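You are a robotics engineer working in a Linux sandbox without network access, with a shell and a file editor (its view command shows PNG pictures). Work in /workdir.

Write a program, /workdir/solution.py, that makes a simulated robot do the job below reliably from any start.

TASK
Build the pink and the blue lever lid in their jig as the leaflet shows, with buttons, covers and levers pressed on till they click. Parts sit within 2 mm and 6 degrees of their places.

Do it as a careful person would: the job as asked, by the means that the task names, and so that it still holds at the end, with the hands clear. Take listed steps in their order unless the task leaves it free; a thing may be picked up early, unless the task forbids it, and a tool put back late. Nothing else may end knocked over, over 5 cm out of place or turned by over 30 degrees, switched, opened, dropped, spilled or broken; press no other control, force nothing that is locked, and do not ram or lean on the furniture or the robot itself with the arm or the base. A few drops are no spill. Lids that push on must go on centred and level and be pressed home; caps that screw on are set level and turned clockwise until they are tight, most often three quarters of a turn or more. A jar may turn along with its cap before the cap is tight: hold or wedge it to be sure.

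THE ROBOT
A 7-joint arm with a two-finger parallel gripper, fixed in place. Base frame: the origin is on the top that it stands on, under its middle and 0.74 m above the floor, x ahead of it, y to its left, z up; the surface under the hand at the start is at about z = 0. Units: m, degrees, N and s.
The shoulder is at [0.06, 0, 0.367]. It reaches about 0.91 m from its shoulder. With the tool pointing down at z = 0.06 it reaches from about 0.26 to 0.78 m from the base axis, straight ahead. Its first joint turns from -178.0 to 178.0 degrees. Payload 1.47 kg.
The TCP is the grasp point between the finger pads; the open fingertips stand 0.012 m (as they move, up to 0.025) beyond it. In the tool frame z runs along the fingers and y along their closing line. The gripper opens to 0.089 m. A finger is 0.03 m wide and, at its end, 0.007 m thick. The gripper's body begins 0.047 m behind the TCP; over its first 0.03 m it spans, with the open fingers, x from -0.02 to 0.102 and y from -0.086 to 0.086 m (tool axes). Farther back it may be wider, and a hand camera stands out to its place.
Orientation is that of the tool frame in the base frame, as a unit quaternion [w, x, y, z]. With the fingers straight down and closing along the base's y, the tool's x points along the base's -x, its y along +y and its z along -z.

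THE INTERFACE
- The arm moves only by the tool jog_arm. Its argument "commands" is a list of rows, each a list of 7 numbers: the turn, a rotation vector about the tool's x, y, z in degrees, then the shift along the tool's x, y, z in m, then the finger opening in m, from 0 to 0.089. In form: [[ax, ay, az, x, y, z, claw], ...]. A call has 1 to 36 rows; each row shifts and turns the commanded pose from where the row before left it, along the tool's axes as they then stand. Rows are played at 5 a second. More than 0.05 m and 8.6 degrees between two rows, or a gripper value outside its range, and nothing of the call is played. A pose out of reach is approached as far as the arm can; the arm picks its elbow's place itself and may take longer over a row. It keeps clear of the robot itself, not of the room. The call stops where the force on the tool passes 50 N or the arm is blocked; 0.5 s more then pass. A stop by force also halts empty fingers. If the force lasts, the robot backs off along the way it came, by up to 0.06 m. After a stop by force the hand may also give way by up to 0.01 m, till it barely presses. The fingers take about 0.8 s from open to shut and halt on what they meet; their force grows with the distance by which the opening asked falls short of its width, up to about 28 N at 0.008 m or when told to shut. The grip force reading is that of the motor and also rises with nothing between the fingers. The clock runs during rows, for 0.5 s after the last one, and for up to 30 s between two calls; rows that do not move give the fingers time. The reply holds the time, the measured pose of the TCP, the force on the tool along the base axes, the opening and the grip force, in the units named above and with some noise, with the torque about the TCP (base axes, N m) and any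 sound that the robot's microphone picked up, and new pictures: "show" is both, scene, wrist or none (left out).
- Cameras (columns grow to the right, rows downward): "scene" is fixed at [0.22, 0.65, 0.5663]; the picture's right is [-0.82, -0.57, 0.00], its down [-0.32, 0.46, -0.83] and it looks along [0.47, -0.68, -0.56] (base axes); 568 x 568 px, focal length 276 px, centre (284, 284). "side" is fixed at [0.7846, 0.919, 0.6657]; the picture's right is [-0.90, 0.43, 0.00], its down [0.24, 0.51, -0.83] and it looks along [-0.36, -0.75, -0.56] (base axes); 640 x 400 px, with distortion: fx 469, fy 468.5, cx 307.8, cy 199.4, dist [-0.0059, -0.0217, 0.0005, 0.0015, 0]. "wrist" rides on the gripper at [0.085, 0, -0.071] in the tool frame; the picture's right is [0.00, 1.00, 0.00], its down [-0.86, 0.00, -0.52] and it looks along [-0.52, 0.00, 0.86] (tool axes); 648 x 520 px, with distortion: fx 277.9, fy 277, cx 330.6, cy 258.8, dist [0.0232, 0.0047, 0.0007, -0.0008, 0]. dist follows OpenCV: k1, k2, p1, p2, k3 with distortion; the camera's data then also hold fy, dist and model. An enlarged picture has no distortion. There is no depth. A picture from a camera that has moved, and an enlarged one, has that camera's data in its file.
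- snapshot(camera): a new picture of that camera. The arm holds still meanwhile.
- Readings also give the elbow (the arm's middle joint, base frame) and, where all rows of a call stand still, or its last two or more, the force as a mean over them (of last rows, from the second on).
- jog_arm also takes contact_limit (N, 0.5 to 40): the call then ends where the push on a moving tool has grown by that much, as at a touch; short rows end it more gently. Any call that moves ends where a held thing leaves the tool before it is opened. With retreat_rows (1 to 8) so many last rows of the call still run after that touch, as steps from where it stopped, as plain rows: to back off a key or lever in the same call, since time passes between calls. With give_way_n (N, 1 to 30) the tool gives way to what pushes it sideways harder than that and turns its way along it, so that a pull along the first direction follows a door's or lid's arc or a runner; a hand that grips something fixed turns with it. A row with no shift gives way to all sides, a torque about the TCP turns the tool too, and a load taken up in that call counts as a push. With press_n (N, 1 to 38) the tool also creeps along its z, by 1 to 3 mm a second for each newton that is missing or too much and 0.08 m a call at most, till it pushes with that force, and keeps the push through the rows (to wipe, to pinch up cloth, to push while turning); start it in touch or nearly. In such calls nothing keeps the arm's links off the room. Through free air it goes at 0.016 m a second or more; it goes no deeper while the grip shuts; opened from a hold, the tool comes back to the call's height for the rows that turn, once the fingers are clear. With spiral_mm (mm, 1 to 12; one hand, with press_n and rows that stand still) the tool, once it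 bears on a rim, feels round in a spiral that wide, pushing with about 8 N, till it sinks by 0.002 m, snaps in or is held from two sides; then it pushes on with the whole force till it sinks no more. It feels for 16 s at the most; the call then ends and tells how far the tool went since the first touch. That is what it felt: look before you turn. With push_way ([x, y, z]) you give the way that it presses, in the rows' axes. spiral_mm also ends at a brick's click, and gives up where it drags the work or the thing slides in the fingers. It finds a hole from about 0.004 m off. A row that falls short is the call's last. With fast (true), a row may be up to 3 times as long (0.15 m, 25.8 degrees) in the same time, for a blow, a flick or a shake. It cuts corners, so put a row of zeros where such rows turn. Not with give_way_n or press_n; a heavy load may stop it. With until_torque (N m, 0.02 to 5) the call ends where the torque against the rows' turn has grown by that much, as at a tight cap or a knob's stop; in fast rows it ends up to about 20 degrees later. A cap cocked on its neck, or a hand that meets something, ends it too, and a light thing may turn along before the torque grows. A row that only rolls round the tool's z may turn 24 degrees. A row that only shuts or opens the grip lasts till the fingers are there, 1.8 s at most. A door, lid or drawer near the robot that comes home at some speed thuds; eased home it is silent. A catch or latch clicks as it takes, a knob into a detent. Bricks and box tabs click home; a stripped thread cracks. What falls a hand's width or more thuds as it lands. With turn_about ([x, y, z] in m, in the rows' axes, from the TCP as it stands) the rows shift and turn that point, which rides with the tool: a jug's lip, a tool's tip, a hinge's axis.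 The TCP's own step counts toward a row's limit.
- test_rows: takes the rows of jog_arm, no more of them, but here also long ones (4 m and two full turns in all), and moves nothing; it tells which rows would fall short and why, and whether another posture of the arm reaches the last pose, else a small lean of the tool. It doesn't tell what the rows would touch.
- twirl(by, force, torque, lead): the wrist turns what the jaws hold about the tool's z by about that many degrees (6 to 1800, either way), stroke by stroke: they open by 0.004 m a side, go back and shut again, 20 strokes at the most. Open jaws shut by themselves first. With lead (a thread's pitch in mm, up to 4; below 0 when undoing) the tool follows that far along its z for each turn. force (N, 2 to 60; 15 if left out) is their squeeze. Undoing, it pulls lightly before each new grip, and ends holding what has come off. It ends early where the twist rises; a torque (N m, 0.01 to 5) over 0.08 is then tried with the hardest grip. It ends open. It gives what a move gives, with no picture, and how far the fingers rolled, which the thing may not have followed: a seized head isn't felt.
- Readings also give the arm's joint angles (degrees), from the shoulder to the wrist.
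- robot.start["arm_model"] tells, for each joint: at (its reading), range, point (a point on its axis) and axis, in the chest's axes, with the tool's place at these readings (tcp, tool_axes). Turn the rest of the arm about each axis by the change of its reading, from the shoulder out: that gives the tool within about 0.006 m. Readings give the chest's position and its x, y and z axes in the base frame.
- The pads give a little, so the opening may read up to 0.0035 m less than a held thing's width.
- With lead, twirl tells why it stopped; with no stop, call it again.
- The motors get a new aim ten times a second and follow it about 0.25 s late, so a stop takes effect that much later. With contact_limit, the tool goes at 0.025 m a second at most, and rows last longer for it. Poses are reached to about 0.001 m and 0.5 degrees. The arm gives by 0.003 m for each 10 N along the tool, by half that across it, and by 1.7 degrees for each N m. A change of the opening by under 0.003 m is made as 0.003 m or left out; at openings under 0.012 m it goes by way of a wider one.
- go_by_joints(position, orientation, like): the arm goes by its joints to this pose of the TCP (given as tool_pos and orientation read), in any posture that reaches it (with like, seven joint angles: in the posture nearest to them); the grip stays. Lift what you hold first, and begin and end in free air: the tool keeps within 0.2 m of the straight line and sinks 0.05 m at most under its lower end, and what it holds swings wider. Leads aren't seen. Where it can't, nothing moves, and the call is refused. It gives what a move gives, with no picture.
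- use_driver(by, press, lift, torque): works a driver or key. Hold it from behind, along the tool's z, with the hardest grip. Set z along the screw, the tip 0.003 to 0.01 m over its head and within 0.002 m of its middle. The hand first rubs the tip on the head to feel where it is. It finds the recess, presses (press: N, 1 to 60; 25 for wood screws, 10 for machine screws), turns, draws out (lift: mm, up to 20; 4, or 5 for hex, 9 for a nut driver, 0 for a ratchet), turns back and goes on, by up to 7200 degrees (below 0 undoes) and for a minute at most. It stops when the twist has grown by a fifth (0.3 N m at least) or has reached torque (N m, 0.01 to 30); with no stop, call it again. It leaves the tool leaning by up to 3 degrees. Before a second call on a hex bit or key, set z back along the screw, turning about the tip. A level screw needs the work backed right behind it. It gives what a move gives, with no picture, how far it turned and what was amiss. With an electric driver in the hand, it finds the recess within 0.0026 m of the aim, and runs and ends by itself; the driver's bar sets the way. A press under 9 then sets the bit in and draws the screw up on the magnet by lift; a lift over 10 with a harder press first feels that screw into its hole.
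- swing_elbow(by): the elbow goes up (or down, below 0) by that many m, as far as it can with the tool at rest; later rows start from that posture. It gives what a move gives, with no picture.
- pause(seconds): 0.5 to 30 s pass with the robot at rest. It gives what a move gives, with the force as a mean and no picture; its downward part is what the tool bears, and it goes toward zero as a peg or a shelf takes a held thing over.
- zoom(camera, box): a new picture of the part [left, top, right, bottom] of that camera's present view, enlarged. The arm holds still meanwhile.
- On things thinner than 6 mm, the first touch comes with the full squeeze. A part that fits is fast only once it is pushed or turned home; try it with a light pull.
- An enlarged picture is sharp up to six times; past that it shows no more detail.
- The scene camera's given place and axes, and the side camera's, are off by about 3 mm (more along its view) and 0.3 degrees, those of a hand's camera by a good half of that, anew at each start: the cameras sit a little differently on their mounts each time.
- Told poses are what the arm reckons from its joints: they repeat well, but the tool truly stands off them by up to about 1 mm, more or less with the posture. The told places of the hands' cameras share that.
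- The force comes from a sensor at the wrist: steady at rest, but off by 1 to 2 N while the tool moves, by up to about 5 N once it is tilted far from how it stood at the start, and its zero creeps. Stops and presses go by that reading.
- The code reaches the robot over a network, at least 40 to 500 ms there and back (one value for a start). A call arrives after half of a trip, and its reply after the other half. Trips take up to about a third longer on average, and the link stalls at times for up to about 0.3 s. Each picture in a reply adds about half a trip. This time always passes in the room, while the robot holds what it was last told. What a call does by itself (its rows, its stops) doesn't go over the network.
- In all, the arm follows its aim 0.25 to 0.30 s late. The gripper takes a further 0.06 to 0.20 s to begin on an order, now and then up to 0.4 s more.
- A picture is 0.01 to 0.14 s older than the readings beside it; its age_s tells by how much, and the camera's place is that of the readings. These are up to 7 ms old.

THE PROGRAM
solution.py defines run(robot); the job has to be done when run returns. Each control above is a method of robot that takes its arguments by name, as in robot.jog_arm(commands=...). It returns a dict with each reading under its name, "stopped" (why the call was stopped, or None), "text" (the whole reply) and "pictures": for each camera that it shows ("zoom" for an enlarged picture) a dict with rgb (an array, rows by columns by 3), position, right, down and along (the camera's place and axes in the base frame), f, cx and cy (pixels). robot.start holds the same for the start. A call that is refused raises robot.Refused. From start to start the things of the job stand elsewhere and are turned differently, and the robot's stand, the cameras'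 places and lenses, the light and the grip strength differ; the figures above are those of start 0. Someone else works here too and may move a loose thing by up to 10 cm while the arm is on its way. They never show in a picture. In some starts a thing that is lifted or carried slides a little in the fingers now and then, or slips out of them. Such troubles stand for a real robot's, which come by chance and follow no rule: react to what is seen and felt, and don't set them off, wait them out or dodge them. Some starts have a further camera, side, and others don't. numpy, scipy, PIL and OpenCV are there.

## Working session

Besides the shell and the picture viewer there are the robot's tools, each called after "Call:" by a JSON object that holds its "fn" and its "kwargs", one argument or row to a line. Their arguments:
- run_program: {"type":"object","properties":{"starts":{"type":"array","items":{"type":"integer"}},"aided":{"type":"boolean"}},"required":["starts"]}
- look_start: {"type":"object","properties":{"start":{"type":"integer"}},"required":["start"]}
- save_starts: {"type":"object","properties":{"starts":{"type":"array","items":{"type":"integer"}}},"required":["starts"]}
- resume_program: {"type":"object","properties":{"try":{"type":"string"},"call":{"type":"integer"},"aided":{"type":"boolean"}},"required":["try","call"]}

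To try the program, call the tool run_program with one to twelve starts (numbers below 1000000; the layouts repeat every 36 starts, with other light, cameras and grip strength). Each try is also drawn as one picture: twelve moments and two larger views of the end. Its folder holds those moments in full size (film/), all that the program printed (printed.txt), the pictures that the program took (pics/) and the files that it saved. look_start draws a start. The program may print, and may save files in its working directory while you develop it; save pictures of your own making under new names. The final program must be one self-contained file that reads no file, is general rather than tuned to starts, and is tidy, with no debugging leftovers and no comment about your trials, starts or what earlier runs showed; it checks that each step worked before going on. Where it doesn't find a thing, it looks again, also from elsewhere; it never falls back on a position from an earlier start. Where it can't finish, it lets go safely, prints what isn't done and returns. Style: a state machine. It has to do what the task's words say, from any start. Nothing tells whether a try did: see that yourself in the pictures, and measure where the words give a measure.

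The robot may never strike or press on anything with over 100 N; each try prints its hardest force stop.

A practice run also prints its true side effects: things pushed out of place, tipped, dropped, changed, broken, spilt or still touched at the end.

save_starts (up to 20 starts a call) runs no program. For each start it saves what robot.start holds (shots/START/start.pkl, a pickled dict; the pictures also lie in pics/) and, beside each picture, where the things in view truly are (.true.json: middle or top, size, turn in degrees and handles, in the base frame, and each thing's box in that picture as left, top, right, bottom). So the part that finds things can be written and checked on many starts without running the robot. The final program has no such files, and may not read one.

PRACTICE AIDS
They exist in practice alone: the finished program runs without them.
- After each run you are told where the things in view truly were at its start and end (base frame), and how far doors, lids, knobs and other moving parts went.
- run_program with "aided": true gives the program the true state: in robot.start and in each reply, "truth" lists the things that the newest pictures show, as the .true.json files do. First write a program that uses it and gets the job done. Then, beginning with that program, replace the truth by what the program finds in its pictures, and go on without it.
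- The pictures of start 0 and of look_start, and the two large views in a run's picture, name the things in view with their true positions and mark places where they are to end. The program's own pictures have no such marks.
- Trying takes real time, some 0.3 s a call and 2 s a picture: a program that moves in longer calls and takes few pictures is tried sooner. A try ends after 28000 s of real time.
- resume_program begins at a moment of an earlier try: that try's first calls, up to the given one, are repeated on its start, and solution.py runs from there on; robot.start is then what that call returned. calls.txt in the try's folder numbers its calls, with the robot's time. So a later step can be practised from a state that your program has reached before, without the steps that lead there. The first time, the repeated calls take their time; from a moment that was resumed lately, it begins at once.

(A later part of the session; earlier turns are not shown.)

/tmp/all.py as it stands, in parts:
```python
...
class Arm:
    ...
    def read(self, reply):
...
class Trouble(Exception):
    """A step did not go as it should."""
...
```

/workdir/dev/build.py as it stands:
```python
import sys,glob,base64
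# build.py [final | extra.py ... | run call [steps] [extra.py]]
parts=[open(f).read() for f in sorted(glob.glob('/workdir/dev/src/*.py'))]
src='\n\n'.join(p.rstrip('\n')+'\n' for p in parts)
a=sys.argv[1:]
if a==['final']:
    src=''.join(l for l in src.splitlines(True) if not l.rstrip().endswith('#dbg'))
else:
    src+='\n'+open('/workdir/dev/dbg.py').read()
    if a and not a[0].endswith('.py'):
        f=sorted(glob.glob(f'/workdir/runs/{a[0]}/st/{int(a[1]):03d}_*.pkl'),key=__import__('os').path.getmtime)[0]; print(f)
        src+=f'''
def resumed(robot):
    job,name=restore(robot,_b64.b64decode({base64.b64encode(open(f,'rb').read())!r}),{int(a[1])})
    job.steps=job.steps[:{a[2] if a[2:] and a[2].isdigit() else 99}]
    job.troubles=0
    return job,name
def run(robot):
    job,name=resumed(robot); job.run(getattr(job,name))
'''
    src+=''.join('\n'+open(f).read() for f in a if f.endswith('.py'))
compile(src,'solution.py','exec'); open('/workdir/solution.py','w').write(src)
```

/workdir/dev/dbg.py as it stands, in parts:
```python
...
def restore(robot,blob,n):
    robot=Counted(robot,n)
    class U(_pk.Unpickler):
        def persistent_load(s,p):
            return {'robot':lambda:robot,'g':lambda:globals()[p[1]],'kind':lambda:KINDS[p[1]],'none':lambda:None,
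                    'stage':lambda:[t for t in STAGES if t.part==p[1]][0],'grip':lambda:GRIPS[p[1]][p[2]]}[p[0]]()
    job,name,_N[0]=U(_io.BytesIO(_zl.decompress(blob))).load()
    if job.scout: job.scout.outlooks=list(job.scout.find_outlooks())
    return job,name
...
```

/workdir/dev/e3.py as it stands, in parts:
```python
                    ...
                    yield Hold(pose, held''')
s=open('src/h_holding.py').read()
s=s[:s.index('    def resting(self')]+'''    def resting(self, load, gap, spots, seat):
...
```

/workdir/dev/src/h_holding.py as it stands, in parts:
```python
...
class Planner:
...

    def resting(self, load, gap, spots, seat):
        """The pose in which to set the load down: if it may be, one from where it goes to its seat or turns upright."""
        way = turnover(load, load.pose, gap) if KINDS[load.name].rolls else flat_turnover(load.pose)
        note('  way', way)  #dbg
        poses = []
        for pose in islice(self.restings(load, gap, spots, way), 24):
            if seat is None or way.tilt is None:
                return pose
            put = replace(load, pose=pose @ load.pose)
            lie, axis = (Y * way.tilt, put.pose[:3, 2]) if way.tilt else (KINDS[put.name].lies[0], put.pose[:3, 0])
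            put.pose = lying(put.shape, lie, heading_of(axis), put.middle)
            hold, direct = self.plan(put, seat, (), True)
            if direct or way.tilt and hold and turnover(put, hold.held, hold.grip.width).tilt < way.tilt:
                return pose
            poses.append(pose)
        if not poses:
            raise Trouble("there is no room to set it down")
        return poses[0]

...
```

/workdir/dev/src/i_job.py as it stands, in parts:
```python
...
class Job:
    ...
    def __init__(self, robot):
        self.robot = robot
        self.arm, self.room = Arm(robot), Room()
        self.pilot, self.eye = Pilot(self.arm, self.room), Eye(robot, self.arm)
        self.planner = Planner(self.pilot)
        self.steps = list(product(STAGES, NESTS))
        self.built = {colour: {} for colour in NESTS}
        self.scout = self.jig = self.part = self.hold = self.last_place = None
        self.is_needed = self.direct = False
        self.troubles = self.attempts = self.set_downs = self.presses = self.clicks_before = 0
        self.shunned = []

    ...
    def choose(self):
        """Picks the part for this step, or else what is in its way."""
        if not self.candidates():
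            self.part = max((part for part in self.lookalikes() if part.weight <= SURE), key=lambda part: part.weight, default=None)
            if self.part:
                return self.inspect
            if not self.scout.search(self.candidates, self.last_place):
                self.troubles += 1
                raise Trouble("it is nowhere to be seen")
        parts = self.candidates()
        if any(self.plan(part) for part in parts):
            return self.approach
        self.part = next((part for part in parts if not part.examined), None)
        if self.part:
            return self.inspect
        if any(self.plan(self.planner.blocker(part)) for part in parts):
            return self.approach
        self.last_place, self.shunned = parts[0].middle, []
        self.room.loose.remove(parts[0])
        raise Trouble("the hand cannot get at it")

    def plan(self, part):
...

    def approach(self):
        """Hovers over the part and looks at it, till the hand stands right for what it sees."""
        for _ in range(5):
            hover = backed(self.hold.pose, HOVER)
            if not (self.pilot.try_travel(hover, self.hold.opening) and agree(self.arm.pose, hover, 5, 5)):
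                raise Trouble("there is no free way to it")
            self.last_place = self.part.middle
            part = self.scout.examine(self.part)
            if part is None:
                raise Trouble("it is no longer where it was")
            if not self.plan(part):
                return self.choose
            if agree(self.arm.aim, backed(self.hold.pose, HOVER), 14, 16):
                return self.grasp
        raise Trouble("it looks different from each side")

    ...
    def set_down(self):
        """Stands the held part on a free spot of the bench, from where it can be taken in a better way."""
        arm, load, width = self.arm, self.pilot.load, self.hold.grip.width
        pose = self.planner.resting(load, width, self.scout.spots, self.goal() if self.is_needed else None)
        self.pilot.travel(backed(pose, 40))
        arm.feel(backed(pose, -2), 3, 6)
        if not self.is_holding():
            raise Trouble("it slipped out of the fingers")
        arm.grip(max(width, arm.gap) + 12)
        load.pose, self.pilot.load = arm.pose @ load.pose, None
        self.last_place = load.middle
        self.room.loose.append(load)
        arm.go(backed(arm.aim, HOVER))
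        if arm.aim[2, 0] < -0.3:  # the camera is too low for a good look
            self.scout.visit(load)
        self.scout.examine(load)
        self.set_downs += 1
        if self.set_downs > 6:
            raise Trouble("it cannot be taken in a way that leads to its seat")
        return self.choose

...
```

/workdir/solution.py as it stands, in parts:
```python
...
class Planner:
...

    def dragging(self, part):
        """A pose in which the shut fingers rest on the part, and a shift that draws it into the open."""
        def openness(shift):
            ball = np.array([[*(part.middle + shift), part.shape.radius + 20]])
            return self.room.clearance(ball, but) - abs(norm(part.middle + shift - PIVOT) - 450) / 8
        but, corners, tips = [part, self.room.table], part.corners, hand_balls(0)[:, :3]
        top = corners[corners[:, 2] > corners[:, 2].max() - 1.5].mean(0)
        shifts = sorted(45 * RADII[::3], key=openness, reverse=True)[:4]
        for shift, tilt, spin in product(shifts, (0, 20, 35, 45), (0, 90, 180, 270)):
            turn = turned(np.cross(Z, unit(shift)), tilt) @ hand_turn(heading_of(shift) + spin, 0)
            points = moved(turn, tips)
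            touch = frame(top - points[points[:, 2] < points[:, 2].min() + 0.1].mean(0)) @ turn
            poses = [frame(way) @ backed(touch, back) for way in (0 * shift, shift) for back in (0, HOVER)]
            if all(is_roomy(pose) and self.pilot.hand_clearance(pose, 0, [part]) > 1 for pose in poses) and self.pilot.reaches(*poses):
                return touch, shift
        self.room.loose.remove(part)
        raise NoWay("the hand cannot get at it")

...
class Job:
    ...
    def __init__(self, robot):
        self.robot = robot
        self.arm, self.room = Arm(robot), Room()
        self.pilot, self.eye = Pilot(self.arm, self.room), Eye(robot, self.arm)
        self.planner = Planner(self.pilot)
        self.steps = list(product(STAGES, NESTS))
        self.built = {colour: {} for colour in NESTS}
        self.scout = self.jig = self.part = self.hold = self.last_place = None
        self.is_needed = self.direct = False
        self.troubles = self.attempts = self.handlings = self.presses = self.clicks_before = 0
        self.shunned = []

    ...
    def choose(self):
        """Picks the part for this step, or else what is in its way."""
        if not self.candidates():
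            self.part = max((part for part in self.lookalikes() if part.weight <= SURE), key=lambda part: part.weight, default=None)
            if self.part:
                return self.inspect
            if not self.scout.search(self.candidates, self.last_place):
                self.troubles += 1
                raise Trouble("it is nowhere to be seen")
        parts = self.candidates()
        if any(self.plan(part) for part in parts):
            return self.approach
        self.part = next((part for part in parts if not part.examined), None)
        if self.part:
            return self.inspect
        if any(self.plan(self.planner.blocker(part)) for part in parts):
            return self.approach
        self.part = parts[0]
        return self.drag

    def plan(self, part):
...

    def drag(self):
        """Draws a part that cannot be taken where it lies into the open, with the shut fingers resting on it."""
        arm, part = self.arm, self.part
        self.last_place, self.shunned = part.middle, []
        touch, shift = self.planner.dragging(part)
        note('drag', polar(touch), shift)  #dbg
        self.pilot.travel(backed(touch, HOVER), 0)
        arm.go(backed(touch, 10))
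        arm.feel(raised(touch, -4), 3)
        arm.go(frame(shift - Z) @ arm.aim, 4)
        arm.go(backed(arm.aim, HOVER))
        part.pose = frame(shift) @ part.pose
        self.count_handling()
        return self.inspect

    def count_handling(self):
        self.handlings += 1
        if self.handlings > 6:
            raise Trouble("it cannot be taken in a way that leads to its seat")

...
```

```bash
cd /workdir/dev; sed -e 's/  */ /g' -e 's/J \[[^]]*\]//' /workdir/runs/038*/log.txt | cut -c1-110 | head -40; for r in 037_start41 037_start43; do grep -v '^   t' /workdir/runs/$r/log.txt | awk '/^DRAGTEST/{print; f=1; next} f&&/^drag|TROUBLE/{print} f&&/seen/{print; f=0}' | sed -e 's/  */ /g' -e 's/\[ /[/g' | cut -c1-125; done
```

```text
STATE press lever blue 649 s call 625
 t987.5 [ -2.7 299.8 142. 12. 13.8 -41.9]  F [-0.4 -0.7 -0.1] g0.0 
 t989.6 [-15. 300. 141.8 -14.1 8. 60.2]  F [ 0.2 0.4 -0.5] g0.0 
 t990.9 [-14.9 208.3 112.2 -14. 7.8 59.7]  F [ 0.9 0.6 -0.3] g0.0 
 t993.1 [-14.9 208.7 94.2 -14.1 8. 59.8]  F [ 0.9 -0.4 0.9] g0.0 stopped in row 8: the force on the tool chang
 t994.0 [-14.9 209.1 94. -14.2 8. 60. ]  F [ 0.7 -0.4 2.4] g0.0 
 t994.9 [-15. 209.2 93.8 -14. 7.9 60. ]  F [-0.4 0.2 6.4] g0.0 
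 t995.8 [-14.9 209.1 93.5 -14. 7.8 59.9]  F [-2.4 0.5 14.5] g0.0 
 t996.7 [-14.9 209.1 93.4 -14. 7.7 59.9]  F [-2.8 -1.6 17.8] g0.0 
 t997.5 [-14.9 209.2 93.2 -13.9 7.9 59.9]  F [-4.8 0.2 21.9] g0.0 
 t998.4 [-15. 209. 92.2 -13.8 7.8 60.1]  F [-4.1 1.4 22.9] g0.0 snap 
pressed 1 force 23.2 [ 0.2 0.6 -0. ]
 t999.5 [-14.9 208.7 127.1 -14. 7.9 59.9]  F [ 1.1 0.3 -0.2] g0.0 
STATE next_step lever blue 669 s call 636
STATE finish 669 s call 636
 t1000.8 [-14.9 207.4 227. -14. 7.7 60. ]  F [ 1. 0.1 -0.5] g88.8 
 t1001.9 [-14.9 208.2 226.6 -14. 7.8 60. ]  F [ 0.7 0.4 -1. ] g88.8 
 view 93
DRAGTEST ('valve', 'pink') 45 [364.7 219.9 0. 0. 0. 0. ]
drag [37.3 383.1 67.4 -35.8 27.3 142.7] [0. 45. 0.]
 seen valve pale [364.6 224.5 0. 0. 0. 0. ] (1037, 0.98, 1.0, 0.73) w2.9; doubts
DRAGTEST ('valve', 'blue') 20 [172.4 -103.8 0. 0. 0. 0. ]
drag [-42.3 154.2 70.5 -13.5 14.8 132.3] [45. 0. 0.]
 seen stopper blue [289.7 -140.8 0. 0. 0. 0. ] (2298, 0.92, 1.0, 0.57) w2.5 (old); seal orange [336.2 -27.1 0. 0. 0. 0. ] (86
DRAGTEST ('seal', 'pink') 0 [336.3 -27. 0. 0. 0. 0. ]
drag [-5.6 277.6 35.2 -0. 0. -24.4] [-22.5 -39. 0. ]
 seen seal orange [336.4 -27.6 0. 0. 0. 0. ] (915, 0.96, 1.0, 0.59) w3.9; doubts [398. -64.] [287. -121.]
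DRAGTEST ('seal', 'blue') 35 [536.2 144.5 0. 0. 0. 0. ]
drag [17. 496.5 39.4 -25.6 -23.9 -47. ] [-39. 22.5 0. ]
 seen seal orange [535.5 145.9 0. 0. 0. 0. ] (922, 0.95, 1.0, 0.63) w4.0; doubts [444. 98.]
DRAGTEST ('stopper', 'pink') 45 [398.4 -63.9 0. 0. 0. 0. ]
drag [-9.1 336.6 45.4 -34.9 -28.4 39.1] [-22.5 39. 0. ]
 seen stopper pink [378.4 -31. 0. 0. 0. 0. ] (2661, 0.97, 1.0, 0.58) w3.3; doubts [290. -141.]
DRAGTEST ('stopper', 'blue') 20 [290. -140.2 0. 0. 0. 0. ]
drag [-31.7 268.6 48.5 17.6 -9.5 -28.3] [-39. -22.5 0. ]
 seen stopper blue [262. -155.1 0. 0. 0. 0. ] (2454, 0.97, 1.0, 0.64) w3.4; doubts [189. -244.]
DRAGTEST ('spring', 'pink') 20 [185.1 79.4 0. -0. -0. -120. ]
drag [34.4 159. 37.8 -19.4 40.6 -64.4] [22.5 39. 0. ]
 seen spring wire [184.1 77.8 0. 0. 0. 90. ] (116, 0.7, 1.0, 0.4) w4.0; doubts
DRAGTEST ('spring', 'blue') 0 [452.2 -6.2 0. 0. 0. 60. ]
drag [-0.9 392.3 39.9 -0. -0. 30.9] [-39. -22.5 0. ]
 seen spring wire [454.3 -5.9 0. 0. 0. 90. ] (168, 0.79, 1.0, 0.42) w4.0; doubts
DRAGTEST ('button', 'pink') 35 [493.2 349.2 0. 0. 0. 0. ]
TROUBLE the hand cannot get at it
 seen button red [88.5 -361.8 0. 0. 0. 0. ] (191, 0.9, 1.0, 0.79) w4.0; doubts
DRAGTEST ('button', 'blue') 45 [492.6 349.3 0. 0. 0. 0. ]
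TROUBLE the hand cannot get at it
 seen cover pink [607.6 374.3 -0. 0. 0. 109.7] (3586, 0.96, 1.0, 0.7) w1.5; lever pale [479.4 380.5 2.1 -5.4 -11.8 -57.4] (98
DRAGTEST ('cover', 'pink') 20 [607.8 373.7 -0. 0. 0. 109.4]
drag [34.7 662.5 51.9 -1.6 -19.9 -94.7] [-39. -22.5 0. ]
 seen cover pink [567.2 350.6 -0. 0. 0. 110. ] (3557, 0.91, 1.0, 0.67) w3.0; doubts
DRAGTEST ('cover', 'blue') 0 [445.3 93. -0. 0. 0. -16.8]
drag [13.3 399.9 51. -0. -0. 46.7] [39. -22.5 0. ]
 seen cover blue [474.8 77.4 -0. 0. 0. -16.7] (3556, 0.89, 1.0, 0.72) w3.0; doubts
DRAGTEST ('lever', 'pink') 35 [447.8 433.8 3.5 -2.2 -5. -41.3]
drag [47.8 572.2 34.1 7.4 -34.2 -77.8] [-22.5 -39. 0. ]
 seen lever pale [447.5 434.7 -0.3 -1.4 -2.2 -41.2] (1199, 0.9, 1.0, 0.61) w3.6; doubts
DRAGTEST ('lever', 'blue') 45 [193.4 -321.3 1.9 -7. -3.5 -147. ]
drag [-52. 293. 45.7 41.7 16.8 -68. ] [-22.5 -39. 0. ]
 seen doubts [193. -320.]
DRAGTEST ('valve', 'pink') 35 [372.1 -132.9 0. 0. 0. 0. ]
drag [-22. 344.2 69.2 -27.6 21.6 142. ] [39. 22.5 0. ]
 seen valve pale [371.9 -132.1 0. 0. 0. 0. ] (1009, 0.98, 1.0, 0.67) w3.1; doubts [427. -35.] [323. -189.]
DRAGTEST ('valve', 'blue') 45 [373.4 145.2 0. 0. 0. 0. ]
drag [26. 355.4 67.4 -25.2 37.3 124. ] [22.5 39. 0. ]
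 seen valve pale [372.5 146.1 0. 0. 0. 0. ] (1016, 0.98, 1.0, 0.69) w2.9; button red [435.3 105.3 0. 0. 0. 0. ] (215, 0.91, 1
DRAGTEST ('seal', 'pink') 20 [308.3 -433.4 0. 0. 0. 0. ]
drag [-59.5 499.5 38.9 20. -0.2 89.5] [-39. -22.5 0. ]
 seen seal orange [305.1 -434.8 0. 0. 0. 0. ] (891, 0.94, 1.0, 0.59) w4.0; doubts
DRAGTEST ('seal', 'blue') 0 [582.8 342.3 0. 0. 0. 0. ]
drag [33.2 624.9 35.2 -0. 0. -63.2] [-22.5 -39. 0. ]
 seen seal orange [582.1 341.6 0. 0. 0. 0. ] (942, 0.93, 1.0, 0.63) w3.8; doubts
DRAGTEST ('stopper', 'pink') 35 [521.2 74.3 0. 0. 0. 0. ]
drag [8.2 465.9 47.2 34.6 -5. -8.2] [-0. -45. 0.]
 seen stopper pink [520.4 42.8 0. 0. 0. 0. ] (2414, 0.95, 1.0, 0.56) w3.4; doubts [591. 110.] [448. -22.]
DRAGTEST ('stopper', 'blue') 45 [427.5 -35.4 0. 0. 0. 0. ]
drag [-4.4 379.2 45.4 -25.4 37.1 124.4] [39. 22.5 0. ]
 seen stopper blue [449. -20. 0. 0. 0. 0.] (2597, 0.98, 1.0, 0.57) w3.6; doubts
DRAGTEST ('spring', 'pink') 20 [322.7 -190.1 -0. 0. 0. 180. ]
drag [-36.9 324.9 43.6 -19.9 -2.4 -83.1] [22.5 39. 0. ]
 seen spring wire [322.2 -191.4 0. 0. 0. -30. ] (160, 0.82, 1.0, 0.42) w4.0; doubts
DRAGTEST ('spring', 'blue') 0 [467.1 299.6 0. 0. 0. -30. ]
drag [36.4 505.4 39.9 0. 0. -96.4] [-39. -22.5 0. ]
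 seen spring wire [467.1 299.3 0. 0. 0. 120. ] (112, 0.75, 1.0, 0.44) w4.0; doubts
DRAGTEST ('button', 'pink') 35 [188.4 -51.2 0. 0. 0. 0. ]
TROUBLE the hand cannot get at it
 seen button red [435.5 105.7 0. 0. 0. 0. ] (188, 0.88, 1.0, 0.78) w4.0; doubts
DRAGTEST ('button', 'blue') 45 [335.2 -127. 0. 0. 0. 0. ]
drag [-37.6 208.1 47.1 -27.5 35.6 37.6] [45. 0. 0.]
 seen button red [335.1 -127.3 0. 0. 0. 0. ] (180, 0.91, 1.0, 0.75) w4.0; doubts
DRAGTEST ('cover', 'pink') 20 [733.5 6.9 -0. -0. -0. -168.4]
drag [0.7 669.4 51.9 -20. 0.2 179.3] [0. 45. 0.]
 seen cover pink [733.1 35.9 -0. -0. -0. -168.7] (3497, 0.87, 1.0, 0.66) w3.1; doubts [613. 108.]
DRAGTEST ('cover', 'blue') 0 [232.1 -169.9 -0. 0. 0. -45.7]
drag [-44.7 246. 51. -0. -0. 74.7] [22.5 -39. 0. ]
 seen cover blue [234.4 -173.4 -0. 0. 0. -45.8] (2930, 0.78, 1.0, 0.49) w3.0; doubts [280. -297.]
DRAGTEST ('lever', 'pink') 35 [665.3 170.5 -0.7 -6.4 -3.5 -121.1]
drag [15.3 622.3 34.9 -33.8 9.2 -105.3] [0. 45. 0.]
 seen lever pale [667.4 173. 1.1 -6.2 -4.5 -122.7] (1227, 0.96, 1.0, 0.84) w3.5; doubts
DRAGTEST ('lever', 'blue') 45 [272.8 -328.2 2.3 2.7 0.5 78.6]
drag [-49.6 320.4 47. 29.2 34.2 -40.4] [-0. -45. 0.]
 seen lever pale [272.9 -328. 2.1 1.7 -2.2 78.4] (1127, 0.97, 1.0, 0.85) w2.8; doubts [189. -316.]
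```

```bash
cd /workdir/dev; python3 - <<'E'
import re
s=open('src/h_holding.py').read()
a=s.index('    def dragging(self, part):'); b=s.index('    def resting(self, load')
open('src/h_holding.py','w').write(s[:a]+s[b:])
s=open('src/i_job.py').read()
a=s.index('    def drag(self):'); b=s.index('    def approach(self):')
s=s[:a]+s[b:]
s=s.replace('''        self.part = parts[0]
        return self.drag
''','''        self.last_place, self.shunned = parts[0].middle, []
        self.room.loose.remove(parts[0])
        raise Trouble("the hand cannot get at it")
''')
s=s.replace('''        self.count_handling()
''','''        self.set_downs += 1
        if self.set_downs > 6:
            raise Trouble("it cannot be taken in a way that leads to its seat")
''').replace('self.handlings','self.set_downs')
open('src/i_job.py','w').write(s)
E
diff src_036/i_job.py src/i_job.py; python3 smoke.py | wc -l; ls /workdir/runs/036_start32/st | tail -22 | tr '\n' ' '; python3 build.py 036_start32 432
```

```text
15c15
<           Stage("lever", "cover", 61.2, 84, 74, 63.8, 59, 2, SIDE_TO_SIDE, (29, 0, 3.6)))
---
>           Stage("lever", "cover", 61.2, 84, 74, 63.8, 59, 2, SIDE_TO_SIDE, (26, 0, 3.6)))
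34c34
<         self.troubles = self.attempts = self.set_downs = self.clicks_before = 0
---
>         self.troubles = self.attempts = self.set_downs = self.presses = self.clicks_before = 0
235d234
<         self.set_downs += 1
242a242
>         self.set_downs += 1
359c359
<         """Presses with the shut fingers, harder and harder, till the part clicks."""
---
>         """Presses with the shut fingers, harder and harder, till the part clicks; each time a little elsewhere."""
361c361
<         touch = self.planner.pressing(part, self.stage.pressed_at)
---
>         touch = self.planner.pressing(part, self.stage.pressed_at + 1.5 * ROUND_ABOUT[1 + self.presses])
365a366,368
>         step = frame(0.65 * (touch[:3, 2] - Z))  # for an upright push, as the arm gives twice as much along the tool
>         most = min(35 + 4 * self.presses, 45)
>         self.presses += 1
367c370
<             if arm.clicks > self.clicks_before or arm.force[2] - idle > 45 or not arm.play([raised(arm.aim, -1.3)]):
---
>             if arm.clicks > self.clicks_before or arm.force[2] - idle > most or not arm.play([step @ arm.aim]):
377c380,381
<         self.troubles, self.set_downs, self.shunned = 0, 0, []
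---
>         self.troubles = self.set_downs = self.presses = 0
>         self.shunned = []
38
447_choose.pkl 447_recover.pkl 448_choose.pkl 452_inspect.pkl 462_choose.pkl 462_recover.pkl 463_choose.pkl 466_approach.pkl 477_choose.pkl 477_recover.pkl 478_choose.pkl 482_inspect.pkl 492_choose.pkl 492_recover.pkl 493_choose.pkl 496_inspect.pkl 504_choose.pkl 504_recover.pkl 505_choose.pkl 509_inspect.pkl 519_choose.pkl 519_give_up.pkl /workdir/runs/036_start32/st/432_choose.pkl
```

Call:
{"fn": "resume_program", "kwargs": {
  "try": "036_start32",
  "call": 432
}}

```text
start 32: the program crashed; ended at 784 s after 58 calls; force stops 0; side effects: none; picture: runs/039_start32/film.png
truly, at the start (base frame, m): lid valve middle [0.54, 0.195, 0.023], turned -44.0 degrees; valve seal middle [0.516, 0.348, 0.006], turned -11.0 degrees; lid stopper middle [0.625, 0.507, 0.012], turned -84.0 degrees; valve spring middle [0.584, 0.247, 0.008], turned 135.0 degrees; lid valve middle [0.348, -0.151, 0.023], turned 121.0 degrees; valve seal middle [0.154, -0.084, 0.006], turned -54.0 degrees; lid stopper middle [0.271, -0.036, 0.012], turned -123.0 degrees; valve spring middle [0.377, -0.002, 0.008], turned -48.0 degrees; valve button middle [0.591, 0.305, 0.006], turned 18.0 degrees; lid cover middle [0.463, 0.13, 0.014], turned -152.0 degrees; lid lever middle [0.737, 0.404, 0.005], turned 121.0 degrees; valve button middle [0.423, 0.009, 0.006], turned 67.0 degrees; lid cover middle [0.207, 0.109, 0.014], turned -176.0 degrees; lid lever middle [0.382, 0.139, 0.005], turned -144.0 degrees; leaflet middle [0.595, -0.002, 0.133], turned -133.0 degrees
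truly, at the end (base frame, m): lid valve middle [0.41, 0.248, 0.035], turned -35.0 degrees; valve seal middle [0.41, 0.248, 0.022], turned -17.0 degrees; lid stopper middle [0.41, 0.248, 0.032], turned -70.0 degrees; valve spring middle [0.332, 0.17, 0.041], turned 144.0 degrees; lid valve middle [0.332, 0.17, 0.035], turned 177.0 degrees; valve seal middle [0.332, 0.17, 0.022], turned -116.0 degrees; lid stopper middle [0.332, 0.17, 0.032], turned -79.0 degrees; valve button middle [0.332, 0.17, 0.056], turned 22.0 degrees; lid cover middle [0.411, 0.247, 0.052], turned -44.0 degrees; lid lever middle [0.396, 0.262, 0.063], turned -44.0 degrees; valve button middle [0.41, 0.248, 0.056], turned 96.0 degrees; lid cover middle [0.333, 0.169, 0.052], turned -45.0 degrees; lid lever middle [0.318, 0.184, 0.061], turned -46.0 degrees; leaflet middle [0.595, -0.002, 0.133], turned -133.0 degrees
Traceback (most recent call last):
  File "solution.py", line 2035, in run
    job,name=resumed(robot); job.run(getattr(job,name))
                             ~~~~~~~^^^^^^^^^^^^^^^^^^^
  File "solution.py", line 1602, in run
    state = state()
  File "solution.py", line 1921, in press
    touch = self.planner.pressing(part, self.stage.pressed_at + 1.5 * ROUND_ABOUT[1 + self.presses])
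                                                                                      ^^^^^^^^^^^^
AttributeError: 'Job' object has no attribute 'presses'. Did you mean: 'press'?
```

```bash
cd /workdir/dev; sed -i "s/^    if job.scout: job.scout.outlooks/    job.__dict__.setdefault('presses',0)\n    if job.scout: job.scout.outlooks/" dbg.py; python3 build.py; cat stat.py | head -30
```

```text
import sys,re,glob,collections
for d in sorted(sum((glob.glob(f'/workdir/runs/{a}*') for a in sys.argv[1:]),[])):
    out=collections.OrderedDict(); cur=None
    for l in open(d+'/log.txt'):
        w=l.split()
        if l.startswith('STATE') and len(w)>4:
            cur=out.setdefault(w[2]+' '+w[3][0],[])
            if w[1] in('set_down','inspect'): cur.append(w[1].upper())
        elif l.startswith('grasped'): cur.append('g%.1f'%float(w[1]))
        elif l.startswith('insert'): cur.append(w[3])
        elif l.startswith('seated'): cur.append('s'+w[-2])
        elif l.startswith('pressed'): cur.append('p%s/%s'%(w[1],w[3]))
        elif l.startswith('TROUBLE'): cur.append('!'+' '.join(w[1:])[:28]+'!')
    print(d.split('/')[-1],' | '.join(k+': '+' '.join(v) for k,v in out.items() if v))
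```

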